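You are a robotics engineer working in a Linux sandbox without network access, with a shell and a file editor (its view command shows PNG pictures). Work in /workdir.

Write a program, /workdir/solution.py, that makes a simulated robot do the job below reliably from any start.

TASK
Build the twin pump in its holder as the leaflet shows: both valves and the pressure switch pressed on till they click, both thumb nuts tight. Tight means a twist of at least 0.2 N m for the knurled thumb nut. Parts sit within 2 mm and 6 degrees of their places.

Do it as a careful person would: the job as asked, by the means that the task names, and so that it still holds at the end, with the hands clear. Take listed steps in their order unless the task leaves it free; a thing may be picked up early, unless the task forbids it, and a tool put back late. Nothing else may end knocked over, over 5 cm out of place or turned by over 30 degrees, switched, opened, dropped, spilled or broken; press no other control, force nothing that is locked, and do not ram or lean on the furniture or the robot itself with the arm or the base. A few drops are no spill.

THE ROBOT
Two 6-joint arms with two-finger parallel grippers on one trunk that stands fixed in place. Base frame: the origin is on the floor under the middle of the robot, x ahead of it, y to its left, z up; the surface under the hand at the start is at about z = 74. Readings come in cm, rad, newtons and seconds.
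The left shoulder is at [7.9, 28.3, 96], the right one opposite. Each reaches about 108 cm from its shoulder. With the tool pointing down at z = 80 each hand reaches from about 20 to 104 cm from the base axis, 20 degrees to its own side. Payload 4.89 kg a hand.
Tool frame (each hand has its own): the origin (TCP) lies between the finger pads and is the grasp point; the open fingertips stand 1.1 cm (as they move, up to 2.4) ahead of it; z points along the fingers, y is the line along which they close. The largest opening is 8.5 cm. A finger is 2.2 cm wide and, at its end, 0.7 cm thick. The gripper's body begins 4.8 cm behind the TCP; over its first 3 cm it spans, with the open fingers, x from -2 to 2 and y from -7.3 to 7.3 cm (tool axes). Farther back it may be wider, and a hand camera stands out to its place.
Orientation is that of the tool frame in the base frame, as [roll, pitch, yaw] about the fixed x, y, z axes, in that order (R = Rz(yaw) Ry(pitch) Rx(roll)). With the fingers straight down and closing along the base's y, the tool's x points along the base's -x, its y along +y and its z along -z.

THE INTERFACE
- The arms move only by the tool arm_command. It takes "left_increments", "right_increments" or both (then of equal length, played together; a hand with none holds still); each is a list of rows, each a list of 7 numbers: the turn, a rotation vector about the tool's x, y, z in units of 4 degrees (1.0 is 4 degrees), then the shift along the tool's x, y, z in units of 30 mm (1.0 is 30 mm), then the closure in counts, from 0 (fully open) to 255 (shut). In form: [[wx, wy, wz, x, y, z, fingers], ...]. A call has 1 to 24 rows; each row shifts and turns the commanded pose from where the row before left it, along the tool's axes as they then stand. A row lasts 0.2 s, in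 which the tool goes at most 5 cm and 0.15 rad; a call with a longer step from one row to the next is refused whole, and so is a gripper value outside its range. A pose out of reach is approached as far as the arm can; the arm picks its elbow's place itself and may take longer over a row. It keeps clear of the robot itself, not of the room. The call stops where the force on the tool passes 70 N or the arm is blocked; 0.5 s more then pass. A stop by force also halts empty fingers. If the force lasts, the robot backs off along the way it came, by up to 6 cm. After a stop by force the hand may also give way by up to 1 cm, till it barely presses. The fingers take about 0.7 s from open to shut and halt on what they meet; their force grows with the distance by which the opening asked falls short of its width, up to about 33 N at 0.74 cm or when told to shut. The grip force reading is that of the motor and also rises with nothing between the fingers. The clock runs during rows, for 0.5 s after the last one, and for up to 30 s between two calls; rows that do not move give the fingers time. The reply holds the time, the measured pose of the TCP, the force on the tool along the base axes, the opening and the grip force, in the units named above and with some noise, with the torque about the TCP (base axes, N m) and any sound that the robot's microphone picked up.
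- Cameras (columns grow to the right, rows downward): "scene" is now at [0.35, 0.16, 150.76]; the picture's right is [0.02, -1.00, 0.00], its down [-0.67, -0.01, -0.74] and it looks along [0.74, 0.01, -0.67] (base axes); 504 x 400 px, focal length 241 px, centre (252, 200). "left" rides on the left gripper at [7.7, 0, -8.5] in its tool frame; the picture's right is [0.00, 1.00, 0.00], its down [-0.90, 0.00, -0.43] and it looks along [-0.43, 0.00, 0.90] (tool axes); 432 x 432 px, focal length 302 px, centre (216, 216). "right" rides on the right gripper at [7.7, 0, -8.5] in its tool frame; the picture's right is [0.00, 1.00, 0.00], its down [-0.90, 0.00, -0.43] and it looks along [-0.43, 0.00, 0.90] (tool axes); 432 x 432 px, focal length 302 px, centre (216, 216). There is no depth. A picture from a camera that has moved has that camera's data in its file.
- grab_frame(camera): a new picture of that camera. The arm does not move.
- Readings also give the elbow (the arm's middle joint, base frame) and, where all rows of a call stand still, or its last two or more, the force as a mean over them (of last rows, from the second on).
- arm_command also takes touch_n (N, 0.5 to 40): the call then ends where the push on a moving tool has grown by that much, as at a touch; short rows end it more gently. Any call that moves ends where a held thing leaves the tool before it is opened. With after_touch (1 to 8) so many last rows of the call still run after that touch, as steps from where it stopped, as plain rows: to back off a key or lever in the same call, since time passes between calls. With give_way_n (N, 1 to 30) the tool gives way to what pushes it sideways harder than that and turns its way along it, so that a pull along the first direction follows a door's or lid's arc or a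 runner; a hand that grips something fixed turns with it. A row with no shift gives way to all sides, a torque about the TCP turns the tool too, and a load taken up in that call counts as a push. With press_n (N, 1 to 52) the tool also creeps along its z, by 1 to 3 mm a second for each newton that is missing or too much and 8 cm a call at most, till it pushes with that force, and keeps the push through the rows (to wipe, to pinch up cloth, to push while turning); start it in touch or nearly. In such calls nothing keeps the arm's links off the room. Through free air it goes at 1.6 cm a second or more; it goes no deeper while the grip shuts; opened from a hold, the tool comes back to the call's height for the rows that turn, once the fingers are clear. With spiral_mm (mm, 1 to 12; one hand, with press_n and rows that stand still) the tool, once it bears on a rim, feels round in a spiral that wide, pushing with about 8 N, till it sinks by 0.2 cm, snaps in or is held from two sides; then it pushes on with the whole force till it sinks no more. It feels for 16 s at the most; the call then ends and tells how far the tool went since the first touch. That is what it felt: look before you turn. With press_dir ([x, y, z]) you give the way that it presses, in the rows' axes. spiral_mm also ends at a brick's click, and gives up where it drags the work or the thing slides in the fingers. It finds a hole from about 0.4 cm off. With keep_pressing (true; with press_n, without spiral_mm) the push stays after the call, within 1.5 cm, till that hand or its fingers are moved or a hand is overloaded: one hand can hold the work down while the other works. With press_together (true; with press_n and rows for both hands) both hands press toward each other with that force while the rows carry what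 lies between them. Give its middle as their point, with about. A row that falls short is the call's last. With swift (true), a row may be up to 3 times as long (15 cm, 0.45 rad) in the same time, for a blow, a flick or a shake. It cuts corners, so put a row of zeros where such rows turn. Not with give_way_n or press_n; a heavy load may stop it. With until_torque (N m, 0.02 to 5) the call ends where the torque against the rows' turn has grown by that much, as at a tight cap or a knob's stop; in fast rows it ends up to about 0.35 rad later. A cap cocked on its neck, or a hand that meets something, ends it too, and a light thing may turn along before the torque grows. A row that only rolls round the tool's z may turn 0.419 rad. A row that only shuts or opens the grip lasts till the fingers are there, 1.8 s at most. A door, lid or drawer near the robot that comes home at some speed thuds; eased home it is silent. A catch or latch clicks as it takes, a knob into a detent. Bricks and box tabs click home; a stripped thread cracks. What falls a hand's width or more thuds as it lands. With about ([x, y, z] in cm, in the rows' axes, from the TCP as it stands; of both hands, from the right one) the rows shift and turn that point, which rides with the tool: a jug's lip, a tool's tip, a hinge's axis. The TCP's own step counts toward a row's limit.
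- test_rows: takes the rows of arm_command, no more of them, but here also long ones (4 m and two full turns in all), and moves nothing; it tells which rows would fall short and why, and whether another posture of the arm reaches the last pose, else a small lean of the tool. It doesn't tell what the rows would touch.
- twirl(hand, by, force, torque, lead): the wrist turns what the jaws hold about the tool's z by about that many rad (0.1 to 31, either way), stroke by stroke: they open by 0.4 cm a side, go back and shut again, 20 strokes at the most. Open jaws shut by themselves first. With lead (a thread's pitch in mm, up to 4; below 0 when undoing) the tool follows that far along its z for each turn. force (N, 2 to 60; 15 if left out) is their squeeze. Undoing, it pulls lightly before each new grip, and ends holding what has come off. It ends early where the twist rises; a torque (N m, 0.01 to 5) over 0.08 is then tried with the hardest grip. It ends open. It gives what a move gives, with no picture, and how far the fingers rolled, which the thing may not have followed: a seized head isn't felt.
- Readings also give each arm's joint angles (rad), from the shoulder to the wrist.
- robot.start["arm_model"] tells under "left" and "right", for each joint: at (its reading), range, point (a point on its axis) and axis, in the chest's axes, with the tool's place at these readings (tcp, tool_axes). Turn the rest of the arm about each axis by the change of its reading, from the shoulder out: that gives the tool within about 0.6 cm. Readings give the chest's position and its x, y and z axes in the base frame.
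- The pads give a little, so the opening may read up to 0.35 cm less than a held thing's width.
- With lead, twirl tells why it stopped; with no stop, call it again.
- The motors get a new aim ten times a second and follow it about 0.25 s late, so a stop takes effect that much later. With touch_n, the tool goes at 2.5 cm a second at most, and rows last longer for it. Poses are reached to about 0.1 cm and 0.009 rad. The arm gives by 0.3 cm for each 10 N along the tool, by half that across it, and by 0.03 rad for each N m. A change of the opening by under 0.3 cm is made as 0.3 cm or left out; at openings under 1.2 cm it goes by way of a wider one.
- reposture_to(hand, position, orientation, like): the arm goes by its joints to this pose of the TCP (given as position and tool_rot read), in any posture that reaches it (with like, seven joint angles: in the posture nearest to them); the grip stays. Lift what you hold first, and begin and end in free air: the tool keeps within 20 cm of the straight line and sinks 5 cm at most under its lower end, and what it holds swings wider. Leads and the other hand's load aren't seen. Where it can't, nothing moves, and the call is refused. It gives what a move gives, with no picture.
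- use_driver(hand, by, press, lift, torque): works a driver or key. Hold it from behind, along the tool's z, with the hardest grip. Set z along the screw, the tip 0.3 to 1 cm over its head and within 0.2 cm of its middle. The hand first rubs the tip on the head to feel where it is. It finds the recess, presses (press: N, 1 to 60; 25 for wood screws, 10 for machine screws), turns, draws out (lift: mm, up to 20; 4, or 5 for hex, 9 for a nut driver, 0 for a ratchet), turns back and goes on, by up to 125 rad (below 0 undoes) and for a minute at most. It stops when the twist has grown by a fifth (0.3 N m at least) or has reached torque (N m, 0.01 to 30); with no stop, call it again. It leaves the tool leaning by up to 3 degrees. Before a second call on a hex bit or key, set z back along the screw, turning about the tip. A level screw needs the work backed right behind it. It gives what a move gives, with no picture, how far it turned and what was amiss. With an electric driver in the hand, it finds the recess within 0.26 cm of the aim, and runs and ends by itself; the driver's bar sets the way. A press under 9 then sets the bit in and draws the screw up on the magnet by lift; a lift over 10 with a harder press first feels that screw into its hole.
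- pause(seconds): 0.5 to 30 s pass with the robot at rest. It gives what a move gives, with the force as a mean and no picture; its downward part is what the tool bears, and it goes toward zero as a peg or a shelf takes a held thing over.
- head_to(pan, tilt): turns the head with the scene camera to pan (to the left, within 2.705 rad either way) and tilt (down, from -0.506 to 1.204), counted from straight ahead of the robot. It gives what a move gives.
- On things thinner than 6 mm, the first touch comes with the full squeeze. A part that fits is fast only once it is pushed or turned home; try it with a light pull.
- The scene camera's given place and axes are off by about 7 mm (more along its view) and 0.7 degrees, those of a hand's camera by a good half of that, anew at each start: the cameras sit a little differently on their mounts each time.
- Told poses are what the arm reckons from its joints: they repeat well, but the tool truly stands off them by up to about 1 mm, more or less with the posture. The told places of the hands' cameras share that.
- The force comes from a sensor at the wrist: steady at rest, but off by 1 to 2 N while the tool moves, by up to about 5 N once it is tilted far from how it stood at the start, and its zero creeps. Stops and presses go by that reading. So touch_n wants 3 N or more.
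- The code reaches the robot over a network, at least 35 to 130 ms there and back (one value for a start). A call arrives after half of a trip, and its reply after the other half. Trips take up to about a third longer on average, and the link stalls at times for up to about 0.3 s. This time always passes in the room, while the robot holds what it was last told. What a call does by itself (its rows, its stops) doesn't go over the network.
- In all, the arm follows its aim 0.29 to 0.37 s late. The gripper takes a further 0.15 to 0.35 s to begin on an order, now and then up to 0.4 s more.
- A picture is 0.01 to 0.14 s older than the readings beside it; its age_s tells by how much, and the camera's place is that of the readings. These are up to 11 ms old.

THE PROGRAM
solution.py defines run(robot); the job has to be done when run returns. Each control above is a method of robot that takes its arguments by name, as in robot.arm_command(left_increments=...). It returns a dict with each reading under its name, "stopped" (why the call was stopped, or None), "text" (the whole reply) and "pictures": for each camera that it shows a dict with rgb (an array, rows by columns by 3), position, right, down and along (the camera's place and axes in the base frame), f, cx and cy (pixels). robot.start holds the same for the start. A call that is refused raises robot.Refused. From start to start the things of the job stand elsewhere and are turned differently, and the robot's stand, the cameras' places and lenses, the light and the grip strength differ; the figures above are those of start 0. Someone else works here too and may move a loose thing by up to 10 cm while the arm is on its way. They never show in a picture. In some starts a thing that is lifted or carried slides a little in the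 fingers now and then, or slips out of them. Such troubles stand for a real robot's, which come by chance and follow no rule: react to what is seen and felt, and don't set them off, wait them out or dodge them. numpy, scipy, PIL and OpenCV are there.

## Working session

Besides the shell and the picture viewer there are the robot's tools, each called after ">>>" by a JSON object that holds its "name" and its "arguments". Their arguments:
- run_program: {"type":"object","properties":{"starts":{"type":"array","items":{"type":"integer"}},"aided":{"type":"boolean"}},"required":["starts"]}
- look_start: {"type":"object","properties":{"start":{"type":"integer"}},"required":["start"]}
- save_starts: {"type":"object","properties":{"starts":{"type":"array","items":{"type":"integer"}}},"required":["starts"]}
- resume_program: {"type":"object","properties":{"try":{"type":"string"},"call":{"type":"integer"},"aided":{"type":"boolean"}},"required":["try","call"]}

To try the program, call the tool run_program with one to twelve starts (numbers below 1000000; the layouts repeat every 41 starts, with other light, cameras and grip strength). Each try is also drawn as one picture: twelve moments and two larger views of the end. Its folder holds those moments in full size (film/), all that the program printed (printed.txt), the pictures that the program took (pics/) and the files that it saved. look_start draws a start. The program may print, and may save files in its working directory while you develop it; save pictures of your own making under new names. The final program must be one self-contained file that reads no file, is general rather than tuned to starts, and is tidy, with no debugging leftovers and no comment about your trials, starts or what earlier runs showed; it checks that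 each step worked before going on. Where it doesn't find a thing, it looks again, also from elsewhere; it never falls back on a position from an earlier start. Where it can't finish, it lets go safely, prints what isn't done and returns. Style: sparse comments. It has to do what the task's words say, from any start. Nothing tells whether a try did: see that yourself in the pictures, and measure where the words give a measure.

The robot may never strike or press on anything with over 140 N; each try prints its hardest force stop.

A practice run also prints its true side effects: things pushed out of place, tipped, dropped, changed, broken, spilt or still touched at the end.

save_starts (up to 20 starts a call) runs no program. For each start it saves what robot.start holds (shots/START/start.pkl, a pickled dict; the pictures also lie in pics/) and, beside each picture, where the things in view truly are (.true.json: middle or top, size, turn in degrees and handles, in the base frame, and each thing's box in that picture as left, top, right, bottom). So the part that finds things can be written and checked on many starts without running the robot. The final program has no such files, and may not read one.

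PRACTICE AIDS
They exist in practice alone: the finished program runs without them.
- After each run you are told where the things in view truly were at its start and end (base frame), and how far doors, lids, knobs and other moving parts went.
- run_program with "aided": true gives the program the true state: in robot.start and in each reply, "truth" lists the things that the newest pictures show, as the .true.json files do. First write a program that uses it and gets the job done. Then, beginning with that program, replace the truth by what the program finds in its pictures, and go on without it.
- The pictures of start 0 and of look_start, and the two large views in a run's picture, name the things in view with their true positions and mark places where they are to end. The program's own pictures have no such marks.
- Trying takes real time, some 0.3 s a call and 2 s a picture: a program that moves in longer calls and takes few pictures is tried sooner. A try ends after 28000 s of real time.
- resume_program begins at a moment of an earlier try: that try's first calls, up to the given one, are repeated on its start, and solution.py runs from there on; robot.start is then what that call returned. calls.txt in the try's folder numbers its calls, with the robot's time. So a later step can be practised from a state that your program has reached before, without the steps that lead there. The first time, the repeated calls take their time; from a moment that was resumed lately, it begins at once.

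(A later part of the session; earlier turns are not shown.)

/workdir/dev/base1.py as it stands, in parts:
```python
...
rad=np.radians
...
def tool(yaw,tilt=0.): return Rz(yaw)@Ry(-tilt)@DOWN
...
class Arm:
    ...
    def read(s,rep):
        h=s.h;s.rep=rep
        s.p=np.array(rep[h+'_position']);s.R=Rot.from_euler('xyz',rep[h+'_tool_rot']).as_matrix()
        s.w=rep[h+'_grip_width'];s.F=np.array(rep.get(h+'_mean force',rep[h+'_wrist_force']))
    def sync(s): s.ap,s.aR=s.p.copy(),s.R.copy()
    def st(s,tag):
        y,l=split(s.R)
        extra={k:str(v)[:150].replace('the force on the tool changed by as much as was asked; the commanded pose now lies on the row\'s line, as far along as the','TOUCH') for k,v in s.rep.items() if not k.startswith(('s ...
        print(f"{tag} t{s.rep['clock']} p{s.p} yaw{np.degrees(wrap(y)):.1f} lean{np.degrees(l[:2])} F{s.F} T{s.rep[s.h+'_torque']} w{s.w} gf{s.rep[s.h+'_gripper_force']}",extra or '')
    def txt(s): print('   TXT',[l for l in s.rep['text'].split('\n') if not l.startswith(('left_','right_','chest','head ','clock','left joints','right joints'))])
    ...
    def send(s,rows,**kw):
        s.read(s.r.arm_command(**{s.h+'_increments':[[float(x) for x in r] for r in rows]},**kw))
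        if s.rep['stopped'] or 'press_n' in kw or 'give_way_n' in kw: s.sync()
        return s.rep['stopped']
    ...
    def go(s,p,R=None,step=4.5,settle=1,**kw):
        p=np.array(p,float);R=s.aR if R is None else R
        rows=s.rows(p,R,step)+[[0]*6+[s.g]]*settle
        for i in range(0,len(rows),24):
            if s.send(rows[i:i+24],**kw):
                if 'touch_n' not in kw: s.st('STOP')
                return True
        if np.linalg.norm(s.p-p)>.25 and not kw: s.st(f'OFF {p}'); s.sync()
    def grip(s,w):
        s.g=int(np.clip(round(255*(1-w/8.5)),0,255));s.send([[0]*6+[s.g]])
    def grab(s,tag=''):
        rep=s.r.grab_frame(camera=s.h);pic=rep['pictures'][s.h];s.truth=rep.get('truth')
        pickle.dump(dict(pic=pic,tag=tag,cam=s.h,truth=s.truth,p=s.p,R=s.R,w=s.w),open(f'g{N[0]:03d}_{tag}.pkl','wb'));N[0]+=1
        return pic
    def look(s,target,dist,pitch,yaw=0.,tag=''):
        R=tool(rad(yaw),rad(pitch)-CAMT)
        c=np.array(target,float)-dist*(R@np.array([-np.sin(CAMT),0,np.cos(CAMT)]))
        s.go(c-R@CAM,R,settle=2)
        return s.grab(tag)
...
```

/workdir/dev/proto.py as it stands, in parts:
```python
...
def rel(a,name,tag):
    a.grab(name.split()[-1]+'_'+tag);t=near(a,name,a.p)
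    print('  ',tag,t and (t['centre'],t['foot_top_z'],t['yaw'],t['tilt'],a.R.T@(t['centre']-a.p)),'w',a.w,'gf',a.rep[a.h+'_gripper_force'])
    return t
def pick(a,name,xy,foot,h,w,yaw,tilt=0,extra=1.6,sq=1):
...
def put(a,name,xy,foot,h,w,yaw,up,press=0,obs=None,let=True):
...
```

```bash
cd /workdir && cat tab.py; python tab.py 0 2>/dev/null | head -40; ls runs; ls runs/013*; grep -n "head\|nut\|switch" runs/013*/log.txt | cut -c1-420 | head -70
```

```text
import json,glob,collections,sys
allt=collections.defaultdict(list)
for s in range(41):
    seen={}
    for f in glob.glob(f'shots/{s}/pics/*.true.json'):
        for t in json.load(open(f))['things']:
            seen[(t['name'],tuple(t.get('centre',t.get('top',[]))))]=t
    for k,t in seen.items(): allt[k[0]].append((s,t))
for n,l in allt.items():
    print('==',n,len(l),{k:v for k,v in l[0][1].items()})
    print('  '+'; '.join(f"{s}:{t['centre'][0]:.0f},{t['centre'][1]:.0f},{t['centre'][2]} y{t['yaw']:.0f} t{t['tilt']}" for s,t in l))
== twin motor unit 30 {'name': 'twin motor unit', 'centre': [93.2, 33.9, 80.9], 'size': [15.4, 5.2, 13.9], 'yaw': -173.0, 'tilt': 0, 'foot_top_z': [74.0, 87.9], 'box': [190, 317, 226, 430]}
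  0:93,34,80.9 y-173 t0; 1:84,28,80.9 y72 t0; 2:88,32,80.9 y89 t0; 3:92,22,80.9 y90 t0; 4:92,24,80.9 y-87 t0; 5:77,38,80.9 y-42 t0; 6:64,29,80.9 y-70 t0; 7:95,36,80.9 y-118 t0; 8:93,28,80.9 y93 t0; 9:77,8,80.9 y-65 t0; 10:84,28,80.9 y127 t0; 11:94,41,80.9 y134 t0; 12:78,32,80.9 y172 t0; 13:98,28,80.9 y-175 t0; 14:88,29,80.9 y-94 t0; 15:91,21,80.9 y-97 t0; 16:86,8,80.9 y-145 t0; 17:72,25,80.9 y62 t0; 18:100,29,80.9 y173 t0; 19:85,26,80.9 y-69 t0; 20:97,32,80.9 y142 t0; 21:91,30,80.9 y-93 t0; 22:91,20,80.9 y-103 t0; 23:95,35,80.9 y-106 t0; 24:94,21,80.9 y-90 t0; 25:78,22,80.9 y-58 t0; 26:95,30,80.9 y-50 t0; 27:93,18,80.9 y77 t0; 28:92,37,80.9 y-85 t0; 29:85,30,80.9 y-6 t0
== brass drive hub 52 {'name': 'brass drive hub', 'centre': [73.5, 25.4, 74.8], 'size': [2.0, 2.0, 1.7], 'yaw': -81.0, 'tilt': 0, 'foot_top_z': [74.0, 75.7], 'box': [152, 245, 164, 257]}
  0:74,25,74.8 y-81 t0; 0:68,18,74.8 y-138 t0; 1:93,-1,74.8 y-153 t0; 1:72,-19,74.8 y-68 t0; 2:76,-4,74.8 y-121 t0; 2:59,7,74.8 y-95 t0; 3:77,-12,74.8 y-30 t0; 3:66,29,74.8 y61 t0; 4:92,40,74.8 y117 t0; 4:82,24,74.8 y180 t0; 5:68,5,74.8 y-152 t0; 5:87,5,74.8 y52 t0; 6:62,-11,74.8 y-68 t0; 7:84,37,74.8 y-154 t0; 7:75,20,74.8 y-143 t0; 8:76,14,74.8 y31 t0; 8:62,24,74.8 y-14 t0; 9:67,15,74.8 y70 t0; 9:75,-11,74.8 y173 t0; 10:62,-2,74.8 y31 t0; 11:68,34,74.8 y-137 t0; 11:70,39,74.8 y-139 t0; 12:88,6,74.8 y-42 t0; 12:88,21,74.8 y55 t0; 13:65,-18,74.8 y-139 t0; 14:75,31,74.8 y111 t0; 14:80,-1,74.8 y-123 t0; 15:76,23,74.8 y130 t0; 15:82,21,74.8 y101 t0; 16:73,22,74.8 y-16 t0; 16:82,19,74.8 y93 t0; 17:89,30,74.8 y173 t0; 17:89,9,74.8 y98 t0; 18:79,-11,74.8 y-159 t0; 19:75,-10,74.8 y-92 t0; 20:71,6,74.8 y8 t0; 21:73,-6,74.8 y153 t0; 22:60,-5,74.8 y78 t0; 22:82,37,74.8 y-13 t0; 23:85,39,74.8 y-128 t0; 24:77,38,74.8 y-109 t0; 24:88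,15,74.8 y-8 t0; 25:82,-11,74.8 y79 t0; 25:56,-8,74.8 y-14 t0; 26:57,25,74.8 y157 t0; 26:56,-1,74.8 y143 t0; 27:65,5,74.8 y-117 t0; 27:86,9,74.8 y-103 t0; 28:57,19,74.8 y130 t0; 28:77,36,74.8 y43 t0; 29:84,-12,74.8 y70 t0; 29:64,12,74.8 y-2 t0
== hub bearing 60 {'name': 'hub bearing', 'centre': [74.3, 10.2, 74.4], 'size': [2.6, 2.6, 0.8], 'yaw': 100.0, 'tilt': 0, 'foot_top_z': [74.0, 74.8], 'box': [60, 247, 77, 262]}
  0:74,10,74.4 y100 t0; 0:69,28,74.4 y-109 t0; 1:50,16,74.4 y27 t0; 1:62,31,74.4 y-170 t0; 2:61,22,74.4 y-164 t0; 2:64,27,74.4 y-33 t0; 3:54,21,74.4 y163 t0; 3:82,-1,74.4 y-60 t0; 4:76,-2,74.4 y141 t0; 4:48,7,74.4 y76 t0; 5:64,27,74.4 y155 t0; 5:93,8,74.4 y-170 t0; 6:61,18,74.4 y-176 t0; 6:59,-17,74.4 y-1 t0; 7:66,39,74.4 y127 t0; 7:77,29,74.4 y22 t0; 8:86,19,74.4 y97 t0; 8:70,32,74.4 y-41 t0; 9:80,23,74.4 y-33 t0; 9:62,1,74.4 y125 t0; 10:84,3,74.4 y112 t0; 10:73,19,74.4 y-170 t0; 11:56,29,74.4 y-153 t0; 11:85,28,74.4 y11 t0; 12:95,28,74.4 y115 t0; 12:71,40,74.4 y-17 t0; 13:88,1,74.4 y-143 t0; 13:65,35,74.4 y161 t0; 14:70,6,74.4 y-115 t0; 14:90,14,74.4 y46 t0; 15:61,7,74.4 y-17 t0; 15:60,26,74.4 y175 t0; 16:54,6,74.4 y120 t0; 16:70,30,74.4 y1 t0; 17:93,34,74.4 y-15 t0; 17:91,42,74.4 y48 t0; 18:79,19,74.4 y-102 t0; 18:57,34,74.4 y-22 t0; 19:67,10,74.4 y-156 t0; 19:64,26,74.4 y-89 t0; 20:74,14,74.4 y-173 t0; 20:59,27,74.4 y39 t0; 21:93,17,74.4 y29 t0; 21:72,30,74.4 y-8 t0; 22:56,5,74.4 y23 t0; 22:75,36,74.4 y-71 t0; 23:66,42,74.4 y-2 t0; 23:69,-8,74.4 y148 t0; 24:55,18,74.4 y65 t0; 24:64,21,74.4 y94 t0; 25:64,-4,74.4 y140 t0; 25:75,-11,74.4 y-11 t0; 26:64,-10,74.4 y-61 t0; 26:93,1,74.4 y13 t0; 27:80,3,74.4 y62 t0; 27:76,16,74.4 y-130 t0; 28:85,2,74.4 y86 t0; 28:63,17,74.4 y178 t0; 29:47,27,74.4 y-74 t0; 29:76,10,74.4 y-139 t0
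== wobble plate 60 {'name': 'wobble plate', 'centre': [59.3, 20.2, 74.8], 'size': [3.6, 3.6, 1.5], 'yaw': 126.0, 'tilt': 0, 'foot_top_z': [74.0, 75.5], 'box': [101, 156, 128, 182]}
  0:59,20,74.8 y126 t0; 0:52,23,74.8 y-160 t0; 1:82,13,74.8 y167 t0; 1:95,12,74.8 y-15 t0; 2:82,-0,74.8 y-12 t0; 2:73,36,74.8 y119 t0; 3:58,5,74.8 y89 t0; 3:75,24,74.8 y-167 t0; 4:74,37,74.8 y113 t0; 4:61,34,74.8 y-170 t0; 5:93,27,74.8 y-9 t0; 5:56,8,74.8 y170 t0; 6:55,-4,74.8 y38 t0; 6:63,13,74.8 y170 t0; 7:95,16,74.8 y108 t0; 7:63,5,74.8 y0 t0; 8:64,18,74.8 y149 t0; 8:78,41,74.8 y-9 t0; 9:53,14,74.8 y158 t0; 9:61,26,74.8 y-142 t0; 10:76,-0,74.8 y-162 t0; 10:81,14,74.8 y54 t0; 11:51,40,74.8 y125 t0; 11:92,10,74.8 y96 t0; 12:63,14,74.8 y-98 t0; 12:89,13,74.8 y-16 t0; 13:80,16,74.8 y-81 t0; 13:87,16,74.8 y137 t0; 14:63,7,74.8 y-158 t0; 14:83,13,74.8 y38 t0; 15:82,7,74.8 y111 t0; 15:57,19,74.8 y104 t0; 16:69,10,74.8 y-84 t0; 16:50,33,74.8 y17 t0; 17:48,29,74.8 y-166 t0; 17:76,3,74.8 y-125 t0; 18:59,15,74.8 y1 t0; 18:60,24,74.8 y-22 t0; 19:94,10,74.8 y100 t0; 19:72,25,74.8 y-21 t0; 20:78,25,74.8 y-5 t0; 20:63,-12,74.8 y-134 t0; 21:69,16,74.8 y128 t0; 21:88,9,74.8 y20 t0; 22:65,14,74.8 y-7 t0; 22:52,24,74.8 y117 t0; 23:55,18,74.8 y26 t0; 23:72,28,74.8 y-137 t0; 24:90,-3,74.8 y-90 t0; 24:80,7,74.8 y173 t0; 25:48,-5,74.8 y87 t0; 25:87,-3,74.8 y122 t0; 26:67,17,74.8 y160 t0; 26:75,-14,74.8 y167 t0; 27:68,-7,74.8 y103 t0; 27:62,19,74.8 y159 t0; 28:82,12,74.8 y97 t0; 28:69,20,74.8 y-67 t0; 29:55,-8,74.8 y-26 t0; 29:61,27,74.8 y-171 t0
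== twin pump diaphragm 60 {'name': 'twin pump diaphragm', 'centre': [74.2, 39.3, 74.6], 'size': [4.6, 4.6, 1.2], 'yaw': -157.0, 'tilt': 0, 'foot_top_z': [74.0, 75.2], 'box': [227, 241, 254, 265]}
  0:74,39,74.6 y-157 t0; 0:90,22,74.6 y-5 t0; 1:68,31,74.6 y-92 t0; 1:56,3,74.6 y-81 t0; 2:74,16,74.6 y85 t0; 2:82,-17,74.6 y-22 t0; 3:61,17,74.6 y-122 t0; 3:81,14,74.6 y76 t0; 4:71,22,74.6 y-20 t0; 4:83,35,74.6 y67 t0; 5:62,-4,74.6 y-170 t0; 5:79,-0,74.6 y-132 t0; 6:81,23,74.6 y-77 t0; 6:57,5,74.6 y-97 t0; 7:64,23,74.6 y32 t0; 7:81,1,74.6 y-51 t0; 8:84,6,74.6 y-116 t0; 8:50,23,74.6 y112 t0; 9:82,-7,74.6 y8 t0; 9:94,-8,74.6 y-150 t0; 10:58,6,74.6 y-82 t0; 10:48,14,74.6 y141 t0; 11:49,7,74.6 y-133 t0; 11:92,24,74.6 y-75 t0; 12:54,12,74.6 y-12 t0; 12:79,21,74.6 y-109 t0; 13:76,-4,74.6 y-95 t0; 13:63,28,74.6 y-150 t0; 14:63,16,74.6 y72 t0; 14:53,33,74.6 y-58 t0; 15:69,24,74.6 y78 t0; 15:72,8,74.6 y48 t0; 16:89,24,74.6 y-153 t0; 16:60,19,74.6 y-148 t0; 17:52,8,74.6 y-161 t0; 17:74,42,74.6 y0 t0; 18:87,14,74.6 y145 t0; 18:79,29,74.6 y126 t0; 19:70,33,74.6 y-29 t0; 19:77,6,74.6 y-77 t0; 20:84,40,74.6 y-168 t0; 20:60,19,74.6 y-1 t0; 21:77,44,74.6 y52 t0; 21:60,46,74.6 y-168 t0; 22:66,23,74.6 y5 t0; 22:78,14,74.6 y128 t0; 23:81,29,74.6 y81 t0; 23:77,38,74.6 y-58 t0; 24:62,7,74.6 y99 t0; 24:70,28,74.6 y-27 t0; 25:52,26,74.6 y154 t0; 25:88,7,74.6 y152 t0; 26:64,30,74.6 y-76 t0; 26:62,2,74.6 y59 t0; 27:103,21,74.6 y-2 t0; 27:86,-17,74.6 y15 t0; 28:65,44,74.6 y74 t0; 28:61,2,74.6 y-139 t0; 29:44,3,74.6 y145 t0; 29:57,3,74.6 y159 t0
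== valve plate 60 {'name': 'valve plate', 'centre': [90.1, 7.4, 74.7], 'size': [4.6, 4.6, 1.4], 'yaw': -162.0, 'tilt': 0, 'foot_top_z': [74.0, 75.4]}
  0:90,7,74.7 y-162 t0; 0:53,-1,74.7 y-179 t0; 1:69,18,74.7 y61 t0; 1:61,12,74.7 y-122 t0; 2:80,26,74.7 y-28 t0; 2:81,7,74.7 y17 t0; 3:72,8,74.7 y4 t0; 3:90,3,74.7 y-74 t0; 4:87,5,74.7 y-140 t0; 4:57,-5,74.7 y-178 t0; 5:56,-13,74.7 y31 t0; 5:88,-1,74.7 y-89 t0; 6:89,10,74.7 y-179 t0; 6:80,2,74.7 y85 t0; 7:84,28,74.7 y167 t0; 7:55,10,74.7 y-90 t0; 8:61,9,74.7 y158 t0; 8:78,-10,74.7 y178 t0; 9:63,-19,74.7 y97 t0; 9:80,-20,74.7 y133 t0; 10:65,12,74.7 y92 t0; 10:62,-10,74.7 y-87 t0; 11:57,-12,74.7 y-3 t0; 11:84,13,74.7 y-131 t0; 12:79,8,74.7 y116 t0; 12:83,-1,74.7 y143 t0; 13:57,-6,74.7 y78 t0; 13:58,4,74.7 y-169 t0; 14:94,6,74.7 y136 t0; 14:91,-5,74.7 y-79 t0; 15:57,-9,74.7 y22 t0; 15:68,-16,74.7 y-1 t0; 16:67,18,74.7 y77 t0; 16:59,-0,74.7 y-154 t0; 17:55,19,74.7 y-31 t0; 17:63,-1,74.7 y71 t0; 18:97,-1,74.7 y-26 t0; 18:97,8,74.7 y-148 t0; 19:58,11,74.7 y128 t0; 19:56,-12,74.7 y-3 t0; 20:85,5,74.7 y-1 t0; 20:88,16,74.7 y-85 t0; 21:63,7,74.7 y-12 t0; 21:76,6,74.7 y-18 t0; 22:87,0,74.7 y-113 t0; 22:62,-20,74.7 y-40 t0; 23:54,-8,74.7 y92 t0; 23:82,-6,74.7 y-53 t0; 24:77,-16,74.7 y-26 t0; 24:75,14,74.7 y-53 t0; 25:88,-13,74.7 y87 t0; 25:50,-34,74.7 y-102 t0; 26:64,-16,74.7 y-16 t0; 26:76,4,74.7 y107 t0; 27:86,-6,74.7 y-5 t0; 27:81,-28,74.7 y-82 t0; 28:99,41,74.7 y109 t0; 28:75,30,74.7 y178 t0; 29:70,22,74.7 y9 t0; 29:78,-7,74.7 y-95 t0
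== drive housing 30 {'name': 'drive housing', 'centre': [58.8, -25.3, 75.8], 'size': [15.4, 5.4, 3.6], 'yaw': -66.0, 'tilt': 0, 'foot_top_z': [74.0, 77.6]}
  0:59,-25,75.8 y-66 t0; 1:60,-30,75.8 y23 t0; 2:71,-25,75.8 y-70 t0; 3:55,-27,75.8 y66 t0; 4:62,-23,75.8 y-140 t0; 5:63,-29,75.8 y-138 t0; 6:51,-17,75.8 y87 t0; 7:57,-16,75.8 y-20 t0; 8:59,-13,75.8 y40 t0; 9:66,-40,75.8 y-84 t0; 10:56,-22,75.8 y-23 t0; 11:62,-29,75.8 y76 t0; 12:57,-11,75.8 y-115 t0; 13:52,-22,75.8 y158 t0; 14:56,-20,75.8 y72 t0; 15:67,-30,75.8 y-87 t0; 16:64,-21,75.8 y-112 t0; 17:51,-12,75.8 y173 t0; 18:60,-31,75.8 y6 t0; 19:56,-32,75.8 y74 t0; 20:57,-22,75.8 y-158 t0; 21:56,-11,75.8 y149 t0; 22:46,-20,75.8 y-106 t0; 23:70,-23,75.8 y87 t0; 24:68,-34,75.8 y116 t0; 25:55,-19,75.8 y-141 t0; 26:66,-29,75.8 y-92 t0; 27:67,-39,75.8 y-85 t0; 28:71,-22,75.8 y-98 t0; 29:47,-27,75.8 y24 t0
== head gasket 30 {'name': 'head gasket', 'centre': [90.4, -21.9, 75.9], 'size': [15.4, 5.4, 0.4], 'yaw': -90.0, 'tilt': 0, 'foot_top_z': [75.7, 76.1]}
  0:90,-22,75.9 y-90 t0; 1:92,-32,75.9 y-88 t0; 2:88,-32,75.9 y-83 t0; 3:91,-30,75.9 y-88 t0; 4:91,-23,75.9 y-90 t0; 5:93,-25,75.9 y-90 t0; 6:94,-35,75.9 y-96 t0; 7:94,-20,75.9 y-91 t0; 8:93,-24,75.9 y-83 t0; 9:90,-37,75.9 y-97 t0; 10:88,-36,75.9 y-82 t0; 11:90,-13,75.9 y-85 t0; 12:87,-27,75.9 y-101 t0; 13:89,-31,75.9 y-90 t0; 14:91,-30,75.9 y-93 t0; 15:90,-29,75.9 y-88 t0; 16:91,-32,75.9 y-86 t0; 17:88,-20,75.9 y-80 t0; 18:96,-27,75.9 y-96 t0; 19:92,-32,75.9 y-94 t0; 20:96,-24,75.9 y-84 t0; 21:95,-20,75.9 y-86 t0; 22:90,-34,75.9 y-87 t0; 23:107,-17,75.9 y-85 t0; 24:94,-33,75.9 y-93 t0; 25:92,-34,75.9 y-94 t0; 26:90,-28,75.9 y-93 t0; 27:98,-34,75.9 y-100 t0; 28:94,-22,75.9 y-89 t0; 29:90,-29,75.9 y-90 t0
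== twin pump head 30 {'name': 'twin pump head', 'centre': [74.6, -24.3, 75.6], 'size': [15.4, 7.6, 3.1], 'yaw': -95.0, 'tilt': 0, 'foot_top_z': [74.0, 77.1]}
  0:75,-24,75.6 y-95 t0; 1:76,-30,75.6 y-93 t0; 2:55,-29,75.6 y-61 t0; 3:74,-31,75.6 y-103 t0; 4:76,-18,75.6 y-88 t0; 5:78,-28,75.6 y-103 t0; 6:77,-34,75.6 y-88 t0; 7:76,-23,75.6 y-101 t0; 8:73,-24,75.6 y-94 t0; 9:76,-35,75.6 y-88 t0; 10:73,-46,75.6 y99 t0; 11:74,-20,75.6 y-94 t0; 12:64,-32,75.6 y-8 t0; 13:64,-39,75.6 y106 t0; 14:72,-32,75.6 y-98 t0; 15:76,-28,75.6 y-88 t0; 16:77,-30,75.6 y-92 t0; 17:68,-22,75.6 y-70 t0; 18:77,-29,75.6 y-116 t0; 19:71,-30,75.6 y62 t0; 20:79,-29,75.6 y-91 t0; 21:73,-22,75.6 y-92 t0; 22:71,-38,75.6 y4 t0; 23:82,-26,75.6 y-79 t0; 24:80,-29,75.6 y-93 t0; 25:70,-52,75.6 y-155 t0; 26:75,-32,75.6 y-93 t0; 27:80,-47,75.6 y-100 t0; 28:81,-17,75.6 y-88 t0; 29:69,-30,75.6 y-69 t0
== umbrella valve 35 {'name': 'umbrella valve', 'centre': [95.5, -9.4, 74.8], 'size': [2.0, 2.0, 1.5], 'yaw': -90.0, 'tilt': 0, 'foot_top_z': [74.0, 75.5]}
  0:96,-9,74.8 y-90 t0; 1:90,-10,74.8 y124 t0; 2:57,-4,74.8 y-40 t0; 3:72,2,75.6 y30 t0; 4:65,-11,74.8 y-78 t0; 5:88,-28,75.3 y-90 t0; 6:74,-1,74.8 y-89 t0; 6:55,-31,74.8 y-178 t0; 7:67,-0,74.8 y-69 t0; 8:78,2,74.8 y-161 t0; 9:80,-51,74.8 y168 t0; 10:72,-32,74.8 y74 t0; 11:77,-9,74.8 y166 t0; 12:73,7,75.6 y110 t0; 13:76,-15,74.8 y58 t0; 13:89,-18,74.8 y7 t0; 14:79,-8,74.8 y-74 t0; 15:86,-46,74.8 y119 t0; 16:83,-7,74.8 y61 t0; 17:89,1,74.8 y141 t0; 18:54,-13,74.8 y-104 t0; 19:87,-29,75.3 y-94 t0; 20:88,-42,74.8 y92 t0; 20:88,-9,74.8 y-36 t0; 21:82,8,74.8 y-75 t0; 21:69,-36,74.8 y-64 t0; 22:80,-7,74.8 y167 t0; 23:73,9,74.8 y-38 t33; 23:94,-7,74.8 y-163 t0; 24:65,-10,74.8 y178 t0; 25:80,-19,74.8 y47 t0; 26:56,-33,74.8 y-153 t0; 27:75,-19,74.8 y158 t28; 28:73,-11,74.8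 y98 t0; 29:62,-10,74.8 y5 t0
== knurled thumb nut 33 {'name': 'knurled thumb nut', 'centre': [51.9, 6.3, 74.7], 'size': [2.6, 2.6, 1.4], 'yaw': -133.0, 'tilt': 0, 'foot_top_z': [74.0, 75.4], 'box': [0, 106, 15, 127]}
  0:52,6,74.7 y-133 t0; 1:58,-13,74.7 y-3 t0; 2:55,17,74.7 y-155 t0; 3:64,-2,74.7 y-67 t0; 4:54,5,74.7 y-75 t0; 5:58,15,74.7 y-78 t0; 6:74,-7,74.7 y170 t0; 7:65,13,74.7 y74 t0; 8:77,24,74.7 y69 t0; 9:91,-21,74.7 y106 t0; 10:69,-25,74.7 y-122 t0; 10:96,-40,74.7 y155 t0; 11:74,0,74.7 y-31 t0; 12:95,18,74.7 y-4 t0; 13:71,18,74.7 y-144 t0; 14:77,7,74.7 y-112 t0; 15:99,26,74.7 y129 t0; 16:84,-13,74.7 y5 t0; 17:83,31,74.7 y-67 t0; 18:70,-8,74.7 y-55 t0; 18:72,-16,74.7 y-68 t0; 19:83,7,74.7 y74 t0; 19:65,-5,74.8 y86 t10; 20:66,-0,74.7 y53 t0; 21:67,36,74.7 y-34 t0; 22:74,-18,74.7 y-80 t0; 23:75,20,74.7 y-48 t0; 24:87,-12,74.7 y175 t0; 25:73,5,74.7 y34 t0; 26:76,15,74.7 y-69 t0; 27:64,-16,74.7 y48 t0; 28:94,25,74.7 y-49 t0; 29:83,7,74.7 y-130 t0
002_start1
004_start0
005_start0
006_start0
007_start0
008_start0
009_start0
010_start0
011_start0
012_start0
013_start0
014_start0
calls.txt
film
film.png
g000_gasket_g.pkl
g001_gasket_g.pkl
g002_gasket_g.pkl
g003_gasket_g.pkl
g004_gasket_g.pkl
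g005_gasket_g.pkl
g006_gasket_g.pkl
g007_gasket_up.pkl
g008_gasket_open.pkl
g009_gasket_g.pkl
g010_gasket_g.pkl
g011_gasket_g.pkl
g012_gasket_g.pkl
g013_gasket_up.pkl
g014_gasket_open.pkl
log.txt
pics
printed.txt
solution.py
```

View /workdir/start0/pics/000_scene.png

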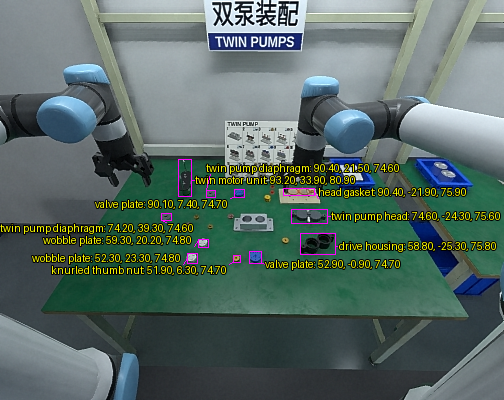

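```bash
cd /workdir && sed -n '/^def run/,$p' runs/012*/solution.py; dev/lg 012 400 | tail -50; tail -5 runs/014*/calls.txt
```

```text
def run(robot):
    L,R=Arm(robot,'left'),Arm(robot,'right')
    HX,HY=69.55,0
    pick(R,'gasket',[90.44,-21.96],75.7,-.3,4.2,90.5,extra=2.4)
    put(R,'gasket',[HX,HY],84.72,-.3,4.2,90.1,4.6,obs=L)
    pick(R,'pump head',[74.61,-24.35],74,2.35,1.9,84.8)
    put(R,'pump head',[HX,HY],85.12,2.35,1.9,90.1,4.2,obs=L)
    for xy,s in (([60.56,-12.97],-1),([51.9,6.3],1)):
        pick(R,'nut',xy,74,.45,2.6,45)
        put(R,'nut',[HX,HY+6.78*s],88.5,.45,2.6,90,1,let=False)
        for i in range(4):
            R.read(robot.twirl(hand='right',by=31,lead=1.0,torque=.3));R.sync();R.st('   twirl');R.txt();rel(R,'nut','tw');L.grab('obs')
            if R.rep['stopped']: break
        R.g=100
        R.go(R.ap+[0,0,4])
    pick(R,'switch',[85.89,-6.53],74,.8,2.8,20)
    put(R,'switch',[HX,HY],87.3,.8,2.8,90,1.5,press=35,obs=L)
   over ([69.5, -0.1, 91.0], [89.4, 92.6], -90.0, 0, ([0.06, 0.02, 3.11])) w 1.92 gf 29.1
   lowered dz=-0.35 t441.6 p[69.54  0.04 89.55] yaw90.4  F[-1.2 -0.9  0.8] T[0.1, -0.14, 0.03] w1.92 gf29.9 {TOUCH 13}
   lowered dz=-0.38 t442.9 p[69.52  0.07 89.52] yaw90.1  F[-1.8 -0.6  4.3] T[-0.02, -0.18, 0.02] w1.92 gf28.9 
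   low ([69.6, 0.0, 86.4], [84.7, 88.1], -90.0, 1, ([ 0.06, -0.07,  3.12])) w 1.92 gf 28.9
   done ([69.6, 0.0, 86.4], [84.7, 88.1], -90.0, 1, ([ 0.06, -0.07,  6.88])) w 2.72 gf 0.0
== nut
   lifted ([60.6, -12.9, 77.7], [77.0, 78.4], 53.0, 0, ([-0.07, -0.02,  2.12])) w 2.56 gf 28.0
   over ([69.6, -6.8, 90.2], [89.5, 90.9], 97.0, 0, ([ 0.01, -0.03,  2.08])) w 2.56 gf 27.0
   lowered dz=-0.63 t467.6 p[69.58 -6.82 90.7 ] yaw89.9  F[-0.5 -2.3 -0.3] T[0.09, -0.09, -0.01] w2.56 gf27.8 
   lowered dz=-0.63 t468.9 p[69.58 -6.81 90.7 ] yaw89.9  F[-0.6  -2.34 -0.07] T[0.07, -0.15, -0.02] w2.56 gf27.7 
   low ([69.6, -6.8, 88.6], [87.9, 89.3], 98.0, 0, ([-0.01, -0.02,  2.1 ])) w 2.56 gf 27.7
   twirl t537.6 p[69.49 -6.75 90.41] yaw-129.5  F[-0.92 -0.87  0.3 ] T[0.15, -0.14, 0.03] w3.84 gf0.1 {'fingers rolled': '19.548', 'strokes': '7'}
   TXT ['fingers rolled: 19.548', 'strokes: 7']
   tw ([69.5, -6.8, 88.3], [87.6, 89.0], 60.0, 0, ([-0.02,  0.01,  2.11])) w 3.84 gf 0.1
   twirl t603.0 p[69.52 -6.77 90.2 ] yaw-128.9  F[-0.89 -0.61  0.3 ] T[0.11, -0.08, 0.0] w3.8 gf0.0 {'fingers rolled': '15.708', 'strokes': '6'}
   TXT ['fingers rolled: 15.708', 'strokes: 6']
   tw ([69.5, -6.8, 88.0], [87.3, 88.7], -106.0, 0, ([-0.02,  0.01,  2.2 ])) w 3.8 gf 0.0
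   twirl t668.8 p[69.54 -6.78 90.06] yaw-128.1  F[-1.04 -0.98  0.34] T[0.1, -0.14, 0.02] w3.64 gf0.1 {'fingers rolled': '15.708', 'strokes': '6'}
   TXT ['fingers rolled: 15.708', 'strokes: 6']
   tw ([69.5, -6.8, 87.8], [87.1, 88.5], 74.0, 0, ([-0.03,  0.02,  2.26])) w 3.64 gf 0.1
   twirl t708.7 p[69.56 -6.8  89.97] yaw-91.2  F[ 0.8 -0.8  0.1] T[0.06, -0.29, -0.12] w2.4 gf32.7 {'stopped': 'it has come off its thread and is still held', 'fingers rolled': '8.779', 'strokes': '4'}
   TXT ['fingers rolled: 8.779', 'strokes: 4', 'stopped: it has come off its thread and is still held']
   tw ([69.5, -6.8, 87.7], [86.9, 88.4], -68.0, 0, ([-0.02, -0.04,  2.27])) w 2.4 gf 32.7
== nut
STOP t716.2 p[56.85  2.44 91.72] yaw16.0  F[-0.1 -6.7 -0.8] T[0.29, -0.16, 0.01] w4.16 gf0.0 {'stopped': 'stopped in row 16 (left hand): the force on the tool passed its limit at 92 N (the readings are from after the stop) (hand on the other arm); the comm', 'stops so far': '1, the hardest at 92 N'}
STOP t717.5 p[56.22  3.48 88.4 ] yaw29.2  F[-1.2 -7.   1. ] T[0.29, -0.23, 0.01] w4.16 gf0.2 {'stopped': 'stopped in row 4 (left hand): the force on the tool passed its limit at 103 N (the readings are from after the stop) (hand on the other arm); the comm', 'stops so far': '2, the hardest at 103 N'}
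STOP t720.0 p[55.63  4.36 85.43] yaw36.1  F[-1.  -3.2  0. ] T[0.22, -0.21, 0.0] w4.2 gf0.0 {'stopped': 'stopped in row 9 (left hand): the force on the tool passed its limit at 82 N (the readings are from after the stop) (hand on the other arm); the comma', 'stops so far': '3, the hardest at 103 N'}
OFF [51.9   6.3  79.83] t724.1 p[53.36  5.66 81.82] yaw35.3  F[ 22.5 -23.6  34.4] T[3.09, 2.65, -0.27] w1.84 gf7.8 {'stops so far': '3, the hardest at 103 N'}
   lifted ([51.9, 6.3, 74.7], [74.0, 75.4], -133.0, 0, ([ 1.3 , -0.27,  7.17])) w 1.84 gf 7.8
OFF [53.36  5.66 92.83] t725.7 p[51.72  6.88 90.72] yaw36.0  F[  6.3 -12.6  -3.4] T[0.31, -0.07, -0.09] w1.36 gf0.1 {'stops so far': '3, the hardest at 103 N'}
OFF [69.55  6.78 92.83] t728.2 p[69.28  7.21 93.15] yaw90.3  F[-1.9 -0.6  0.3] T[0.08, -0.26, 0.0] w1.6 gf0.0 {'stops so far': '3, the hardest at 103 N'}
   over None w 1.6 gf 0.1
   lowered dz=-0.61 t731.6 p[69.58  6.8  90.72] yaw89.9  F[-0.8 -0.7  0.6] T[0.11, -0.12, 0.02] w1.6 gf0.3 {'stops so far': '3, the hardest at 103 N'}
   lowered dz=-0.60 t732.9 p[69.58  6.79 90.73] yaw89.9  F[-0.86 -0.75  0.78] T[0.11, -0.13, 0.01] w1.6 gf0.1 {'stops so far': '3, the hardest at 103 N'}
   low None w 1.6 gf 0.1
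   twirl t763.2 p[69.59  6.78 90.72] yaw-55.2  F[-1.1  -0.02  0.72] T[0.05, -0.16, 0.01] w1.28 gf0.1 {'stopped': 'it turns too hard, or the strokes slip, at about 0.09 N m', 'stops so far': '3, the hardest at 103 N', 'fingers rolled': '4.904', 'strokes': '4'}
   TXT ['stops so far: 3, the hardest at 103 N', 'fingers rolled: 4.904', 'strokes: 4', 'stopped: it turns too hard, or the strokes slip, at about 0.09 N m']
   tw None w 1.28 gf 0.1
== switch
   lifted ([85.9, -6.5, 78.2], [77.0, 79.5], 54.0, 0, ([-0.05, -0.02,  1.87])) w 2.8 gf 29.7
   over ([69.5, 0.0, 90.0], [88.8, 91.3], 124.0, 0, ([-0.02, -0.  ,  1.87])) w 2.8 gf 28.9
   lowered dz=0.40 t785.5 p[69.54 -0.01 90.86] yaw90.0  F[-1.  -0.8  0. ] T[0.09, -0.13, 0.01] w2.8 gf29.1 {TOUCH 5, 'stops so far': '3, the hardest at 103 N'}
   lowered dz=-0.05 t787.0 p[69.54 -0.04 90.41] yaw90.0  F[-1.2 -0.7  2.3] T[0.04, -0.16, 0.02] w2.8 gf29.0 {TOUCH 4, 'stops so far': '3, the hardest at 103 N'}
   lowered dz=-0.07 t788.5 p[69.54 -0.04 90.39] yaw90.0  F[-1.6 -0.4  2.4] T[0.01, -0.22, 0.02] w2.8 gf29.1 {TOUCH 3, 'stops so far': '3, the hardest at 103 N'}
   low ([69.6, 0.0, 88.6], [87.3, 89.8], 124.0, 1, ([-0.04, -0.06,  1.79])) w 2.8 gf 29.1
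   pressed dz=-1.00 t790.6 p[69.56  0.03 89.46] yaw90.1  F[-3.94 -2.56 19.53] T[0.16, -0.01, 0.05] w2.76 gf29.2 {'stops so far': '3, the hardest at 103 N'}
   TXT ['stops so far: 3, the hardest at 103 N']
   zero t791.6 p[69.57  0.03 89.46] yaw90.0  F[-4.95 -2.21 25.31] T[0.17, 0.02, 0.02] w2.76 gf29.6 {'stops so far': '3, the hardest at 103 N'}
OFF [69.56  0.03 93.46] t795.6 p[69.55  0.01 92.07] yaw90.0  F[-0.8 -0.1 -0.8] T[0.02, -0.1, 0.01] w3.68 gf0.0 {'stops so far': '3, the hardest at 103 N'}
   done ([69.6, -0.1, 88.6], [87.2, 89.9], 126.0, 2, ([ 0.12, -0.04,  3.47])) w 3.68 gf 0.0
335 459.7 s arm_command
336 461.3 s arm_command
337 461.5 s grab_frame
338 462.5 s arm_command
339 462.7 s grab_frame
```

```bash
cd /workdir && cat dev/base1.py dev/proto.py > solution.py && cat >> solution.py <<'E'
def run(robot):
    L,R=Arm(robot,'left'),Arm(robot,'right')
    L.go([45,45,105],tool(0))
    HX,HY=69.55,0
    pick(R,'pump head',[74.61,-24.35],74,2.35,1.9,84.8)
    put(R,'pump head',[HX,HY],85.12,2.35,1.9,90.1,4.2)
    R.look([69.5,0,86],20,50,0,'head')
    pick(R,'nut',[60.56,-12.97],74,.45,2.6,45)
    put(R,'nut',[HX,HY-6.78],87.8,.45,2.6,90,1.5,let=False)
    for i in range(4):
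        R.read(robot.twirl(hand='right',by=31,lead=1.0,torque=.3));R.sync();R.st('   twirl');R.txt();rel(R,'nut','tw')
        if R.rep['stopped']: break
    R.go(R.ap,tool(rad(90)))
    R.grip(0);R.st('grip')
    for i in range(14):
        R.send([[0,0,.25,0,0,0,255],[0]*6+[255],[0]*6+[255]]);R.st('  turn');rel(R,'nut','t')
        if abs(R.rep['right_torque'][2])>.35: break
    R.sync();R.grip(4)
    R.go(R.ap+[0,0,4])
    pick(R,'nut',[51.9,6.3],74,.45,2.6,45)
    put(R,'nut',[HX,HY+6.78],87.8,.45,2.6,90,1.5,let=False)
    R.grab('end')
E
```

```text
(no output)
```

>>> {"name": "resume_program", "arguments": {"try": "014_start0", "call": 339, "aided": true}}

```text
start 0: the program ran to its end; ended at 732 s after 90 calls; force stops 0; side effects: tp nut0 is still touched; picture: runs/015_start0/film.png
truly, at the start (base frame, cm): twin motor unit middle [93.2, 33.9, 80.9], turned -173.0 degrees; brass drive hub middle [73.5, 25.4, 74.8], turned -81.0 degrees; hub bearing middle [74.3, 10.2, 74.4], turned 100.0 degrees; wobble plate middle [59.3, 20.2, 74.8], turned 126.0 degrees; twin pump diaphragm middle [74.2, 39.3, 74.6], turned -157.0 degrees; valve plate middle [90.1, 7.4, 74.7], turned -162.0 degrees; brass drive hub middle [68.0, 18.5, 74.8], turned -138.0 degrees; hub bearing middle [68.8, 28.0, 74.4], turned -109.0 degrees; wobble plate middle [52.3, 23.3, 74.8], turned -160.0 degrees; twin pump diaphragm middle [90.4, 21.5, 74.6], turned -5.0 degrees; valve plate middle [52.9, -0.9, 74.7], turned -179.0 degrees; drive housing middle [58.8, -25.3, 75.8], turned -66.0 degrees; head gasket middle [90.4, -21.9, 75.9], turned -90.0 degrees; twin pump head middle [74.6, -24.3, 75.6], turned -95.0 degrees; umbrella valve middle [95.5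, -9.4, 74.8], turned -90.0 degrees; knurled thumb nut middle [51.9, 6.3, 74.7], turned -133.0 degrees
truly, at the end (base frame, cm): twin motor unit middle [69.5, 0.0, 81.8], turned 89.0 degrees; valve plate middle [69.6, 2.7, 84.9], turned 108.0 degrees; brass drive hub middle [68.8, 19.0, 74.8], turned -139.0 degrees; hub bearing middle [69.4, 27.8, 74.4], turned -118.0 degrees; valve plate middle [69.5, -2.7, 84.9], turned 179.0 degrees; drive housing middle [69.5, 0.0, 82.9], turned -91.0 degrees; head gasket middle [69.5, 0.0, 84.9], turned -91.0 degrees; twin pump head middle [69.5, 0.0, 86.6], turned -91.0 degrees; umbrella valve middle [69.5, -2.7, 86.0], turned -3.0 degrees; knurled thumb nut middle [69.6, 6.8, 88.6], turned -88.0 degrees; umbrella valve middle [69.6, 2.7, 86.0], turned -60.0 degrees; knurled thumb nut middle [69.4, -6.8, 88.0], turned 61.0 degrees; pressure switch middle [85.9, -6.5, 75.3], turned 54.0 degrees; seal board middle [88.4, -21.9, 74.9], turned -90.0 degrees; leaflet middle [110.3, -6.0, 87.3], turned -91.0 degrees
```

```bash
cd /workdir && dev/lg 015 400; tail -3 runs/015*/calls.txt
```

```text
== pump head
   lifted ([74.6, -24.3, 78.6], [77.0, 80.1], -95.0, 0, ([0.04, 0.01, 3.14])) w 1.92 gf 32.1
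   over ([69.6, 0.0, 90.6], [89.0, 92.2], -92.0, 0, ([ 0.11, -0.02,  3.47])) w 1.92 gf 31.3
   lowered dz=3.72 t486.2 p[69.59  0.07 93.62] yaw90.1  F[-1.3  0.2  0.9] T[-0.01, -0.22, 0.04] w1.92 gf31.1 {TOUCH 4}
   lowered dz=3.71 t487.4 p[69.6   0.07 93.61] yaw90.1  F[-1.2 -0.2  0.9] T[0.01, -0.2, 0.06] w1.92 gf31.6 {TOUCH 3}
   low ([69.6, 0.0, 90.2], [88.5, 91.8], -92.0, 1, ([ 0.09, -0.01,  3.41])) w 1.92 gf 31.6
   done ([69.5, 0.0, 86.7], [85.1, 88.2], -90.0, 0, ([ 0.11,  0.05, 10.92])) w 2.72 gf 0.1
== nut
   lifted ([60.7, -13.1, 77.7], [77.0, 78.4], 53.0, 0, ([-0.04, -0.07,  2.1 ])) w 2.56 gf 28.4
   over ([69.6, -6.8, 90.0], [89.3, 90.7], 98.0, 0, ([-0.07, -0.04,  2.13])) w 2.56 gf 28.2
   lowered dz=0.09 t516.1 p[69.57 -6.88 90.72] yaw89.8  F[-0.7 -0.8  2.3] T[0.14, -0.17, -0.01] w2.56 gf27.9 {TOUCH 6}
   lowered dz=0.09 t517.4 p[69.58 -6.88 90.72] yaw90.1  F[-1.6 -1.6  2. ] T[0.13, -0.2, 0.04] w2.56 gf28.0 {TOUCH 3}
   low ([69.6, -6.8, 88.6], [87.9, 89.3], 99.0, 0, ([-0.09, -0.01,  2.12])) w 2.56 gf 28.0
   twirl t585.4 p[69.57 -6.72 90.37] yaw-129.1  F[-0.76 -0.84  0.73] T[0.07, -0.07, 0.0] w3.92 gf0.0 {'fingers rolled': '19.548', 'strokes': '7'}
   TXT ['fingers rolled: 19.548', 'strokes: 7']
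   tw ([69.6, -6.9, 88.3], [87.6, 89.0], 74.0, 0, ([-0.1 ,  0.14,  2.07])) w 3.92 gf 0.0
   twirl t650.8 p[69.42 -6.88 90.29] yaw-128.6  F[-0.77 -0.72  0.28] T[0.14, -0.1, 0.0] w3.64 gf0.0 {'fingers rolled': '15.708', 'strokes': '6'}
   TXT ['fingers rolled: 15.708', 'strokes: 6']
   tw ([69.4, -6.9, 88.0], [87.3, 88.7], -106.0, 0, ([-0.03,  0.03,  2.29])) w 3.64 gf 0.0
   twirl t686.4 p[69.34 -6.8  90.34] yaw37.2  F[-0.8  -0.75  0.33] T[0.1, -0.12, 0.02] w3.64 gf0.1 {'stopped': 'the twist at the wrist rose to the torque asked for', 'fingers rolled': '3.229', 'strokes': '4'}
   TXT ['fingers rolled: 3.229', 'strokes: 4', 'stopped: the twist at the wrist rose to the torque asked for']
   tw ([69.4, -6.8, 88.0], [87.3, 88.7], 60.0, 0, ([-0.06, -0.04,  2.34])) w 3.64 gf 0.1
grip t690.7 p[69.38 -6.88 90.36] yaw89.7  F[ 1.42 -1.54  0.99] T[0.11, -0.26, -0.13] w2.44 gf31.4 
  turn t692.1 p[69.3  -6.9  90.33] yaw88.8  F[ 0.81 -2.33  0.96] T[0.05, -0.06, -0.08] w2.44 gf31.2 
   t ([69.3, -6.8, 88.0], [87.3, 88.7], 63.0, 1, ([-0.1 ,  0.01,  2.33])) w 2.44 gf 31.2
  turn t693.8 p[69.34 -6.85 90.34] yaw87.6  F[ 0.03 -2.96  0.72] T[0.09, -0.18, -0.06] w2.44 gf30.3 
   t ([69.4, -6.8, 88.0], [87.3, 88.7], 63.0, 0, ([-0.06, -0.05,  2.34])) w 2.44 gf 30.3
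  turn t695.4 p[69.35 -6.85 90.32] yaw87.1  F[-0.21 -1.89  0.19] T[0.11, -0.17, 0.0] w2.44 gf30.9 
   t ([69.4, -6.8, 88.0], [87.3, 88.7], 63.0, 0, ([-0.06, -0.05,  2.32])) w 2.44 gf 30.9
  turn t696.9 p[69.37 -6.85 90.33] yaw86.1  F[-0.39 -0.49  0.1 ] T[0.11, -0.15, 0.05] w2.4 gf30.6 
   t ([69.4, -6.8, 88.0], [87.3, 88.7], 62.0, 0, ([-0.06, -0.03,  2.33])) w 2.4 gf 30.6
  turn t698.5 p[69.29 -6.86 90.34] yaw85.1  F[ 0.39 -1.03  0.16] T[0.02, -0.19, 0.06] w2.4 gf30.9 
   t ([69.3, -6.8, 88.0], [87.3, 88.7], 62.0, 0, ([-0.07, -0.  ,  2.34])) w 2.4 gf 30.9
  turn t700.1 p[69.29 -6.85 90.34] yaw84.4  F[-0.63 -0.59  0.35] T[0.05, -0.13, 0.16] w2.4 gf30.1 
   t ([69.3, -6.8, 88.0], [87.3, 88.7], 61.0, 0, ([-0.06, -0.  ,  2.34])) w 2.4 gf 30.1
  turn t701.7 p[69.29 -6.84 90.34] yaw83.2  F[-0.31 -0.35  0.46] T[0.09, -0.02, 0.25] w2.4 gf30.8 
   t ([69.3, -6.8, 88.0], [87.3, 88.7], 61.0, 0, ([-0.05, -0.  ,  2.34])) w 2.4 gf 30.8
  turn t703.3 p[69.29 -6.84 90.34] yaw82.6  F[-0.2  -0.44  0.66] T[0.08, -0.05, 0.27] w2.4 gf30.9 
   t ([69.3, -6.8, 88.0], [87.3, 88.7], 61.0, 0, ([-0.05, -0.  ,  2.34])) w 2.4 gf 30.9
  turn t704.9 p[69.29 -6.84 90.34] yaw81.5  F[-0.82 -0.72  0.48] T[0.1, -0.14, 0.33] w2.44 gf30.7 
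   t ([69.3, -6.8, 88.0], [87.3, 88.7], 61.0, 0, ([-0.05, -0.  ,  2.34])) w 2.44 gf 30.7
  turn t706.5 p[69.29 -6.83 90.34] yaw80.5  F[-0.93 -0.71  0.1 ] T[0.1, -0.2, 0.38] w2.44 gf30.7 
   t ([69.3, -6.8, 88.0], [87.3, 88.7], 60.0, 0, ([-0.04, -0.  ,  2.34])) w 2.44 gf 30.7
== nut
OFF [50.9  6.3 90. ] t712.6 p[51.09  6.52 90.03] yaw44.3  F[-0.9 -0.8  1. ] T[0.14, -0.13, 0.01] w4.04 gf0.1 
   lifted ([51.9, 6.3, 77.7], [77.0, 78.4], -133.0, 0, ([-0.06,  0.  ,  2.18])) w 2.6 gf 27.8
   over ([69.5, 6.8, 90.0], [89.3, 90.7], -88.0, 0, ([-0.03,  0.03,  2.16])) w 2.6 gf 28.6
   lowered dz=0.77 t728.7 p[69.58  6.77 91.4 ] yaw90.0  F[-0.5 -0.3  0.3] T[0.05, -0.08, 0.02] w2.6 gf28.4 {TOUCH 5}
   lowered dz=0.14 t730.3 p[69.54  6.77 90.77] yaw90.0  F[-1.4 -0.9  1.4] T[0.13, -0.18, 0.01] w2.6 gf28.3 {TOUCH 5}
   lowered dz=0.14 t731.7 p[69.55  6.77 90.77] yaw90.0  F[-1.6 -1.1  1.7] T[0.12, -0.22, 0.0] w2.6 gf28.3 {TOUCH 3}
   low ([69.6, 6.8, 88.6], [87.9, 89.3], -88.0, 0, ([-0.04, -0.04,  2.17])) w 2.6 gf 28.3
427 731.7 s arm_command
428 731.8 s grab_frame
429 731.9 s grab_frame
```

```bash
cd /workdir
cat dev/base1.py dev/proto.py > solution.py && cat >> solution.py <<'E'
def run(robot):
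    L,R=Arm(robot,'left'),Arm(robot,'right')
    HX,HY=69.55,0
    for i in range(4):
        R.read(robot.twirl(hand='right',by=31,lead=1.0,torque=.35));R.sync();R.st('   twirl');R.txt();rel(R,'nut','tw')
        if R.rep['stopped']: break
    R.read(robot.twirl(hand='right',by=3,lead=1.0,torque=.35));R.sync();R.st('   twirl');R.txt();rel(R,'nut','tw')
    R.g=130
    R.go(R.ap+[0,0,4])
    pick(R,'switch',[85.89,-6.53],74,.8,2.8,20)
    put(R,'switch',[HX,HY],87.7,.8,2.8,90,1.5)
    for y in(0,90): R.look([69.5,0,88],16,40,y,'sw0')
    R.g=255;R.go([HX,HY,96],tool(rad(90)))
    R.go([HX,HY,91.5],step=.4,touch_n=4);R.st('touch')
    for n in(15,25,35,45,52):
        R.send([[0]*6+[255]]*12,press_n=n);R.st(f'press{n}');rel(R,'switch','p')
        if R.rep.get('heard'): break
    R.go(R.ap+[0,0,6]);R.sync();R.go([HX,HY,96])
    R.go([HX,HY,91.5],step=.4,touch_n=4);R.st('touch');R.go([HX,HY,97])
    for y in(0,90): R.look([69.5,0,88],16,40,y,'sw1')
E
```

```text
(no output)
```

>>> {"name": "resume_program", "arguments": {"try": "015_start0", "call": 429, "aided": true}}

```text
start 0: the program ran to its end; ended at 656 s after 50 calls; force stops 3, the hardest at 108 N; side effects: none; picture: runs/016_start0/film.png
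truly, at the start (base frame, cm): twin motor unit middle [93.2, 33.9, 80.9], turned -173.0 degrees; brass drive hub middle [73.5, 25.4, 74.8], turned -81.0 degrees; hub bearing middle [74.3, 10.2, 74.4], turned 100.0 degrees; wobble plate middle [59.3, 20.2, 74.8], turned 126.0 degrees; twin pump diaphragm middle [74.2, 39.3, 74.6], turned -157.0 degrees; valve plate middle [90.1, 7.4, 74.7], turned -162.0 degrees; brass drive hub middle [68.0, 18.5, 74.8], turned -138.0 degrees; hub bearing middle [68.8, 28.0, 74.4], turned -109.0 degrees; wobble plate middle [52.3, 23.3, 74.8], turned -160.0 degrees; twin pump diaphragm middle [90.4, 21.5, 74.6], turned -5.0 degrees; valve plate middle [52.9, -0.9, 74.7], turned -179.0 degrees; drive housing middle [58.8, -25.3, 75.8], turned -66.0 degrees; head gasket middle [90.4, -21.9, 75.9], turned -90.0 degrees; twin pump head middle [74.6, -24.3, 75.6], turned -95.0 degrees; umbrella valve middle [95.5, -9.4, 74.8], turned -90.0 degrees; knurled thumb nut middle [51.9, 6.3, 74.7], turned -133.0 degrees
truly, at the end (base frame, cm): twin motor unit middle [69.6, 0.0, 81.7], turned 90.0 degrees; valve plate middle [69.7, 2.8, 84.9], turned 109.0 degrees; brass drive hub middle [68.8, 19.0, 74.8], turned -139.0 degrees; valve plate middle [69.7, -2.8, 84.9], turned -180.0 degrees; drive housing middle [69.6, 0.0, 82.9], turned -90.0 degrees; head gasket middle [69.6, 0.0, 84.9], turned -90.0 degrees; twin pump head middle [75.1, -24.4, 75.6], turned -97.0 degrees; umbrella valve middle [69.7, -2.8, 86.0], turned -2.0 degrees; knurled thumb nut middle [51.9, 6.3, 74.7], turned -133.0 degrees; umbrella valve middle [69.7, 2.8, 86.0], turned -59.0 degrees; knurled thumb nut middle [60.6, -12.9, 74.7], turned 52.0 degrees; pressure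 switch middle [68.8, 0.2, 86.8], turned 133.0 degrees; seal board middle [88.4, -21.9, 74.9], turned -90.0 degrees; leaflet middle [110.3, -6.0, 87.3], turned -91.0 degrees
```

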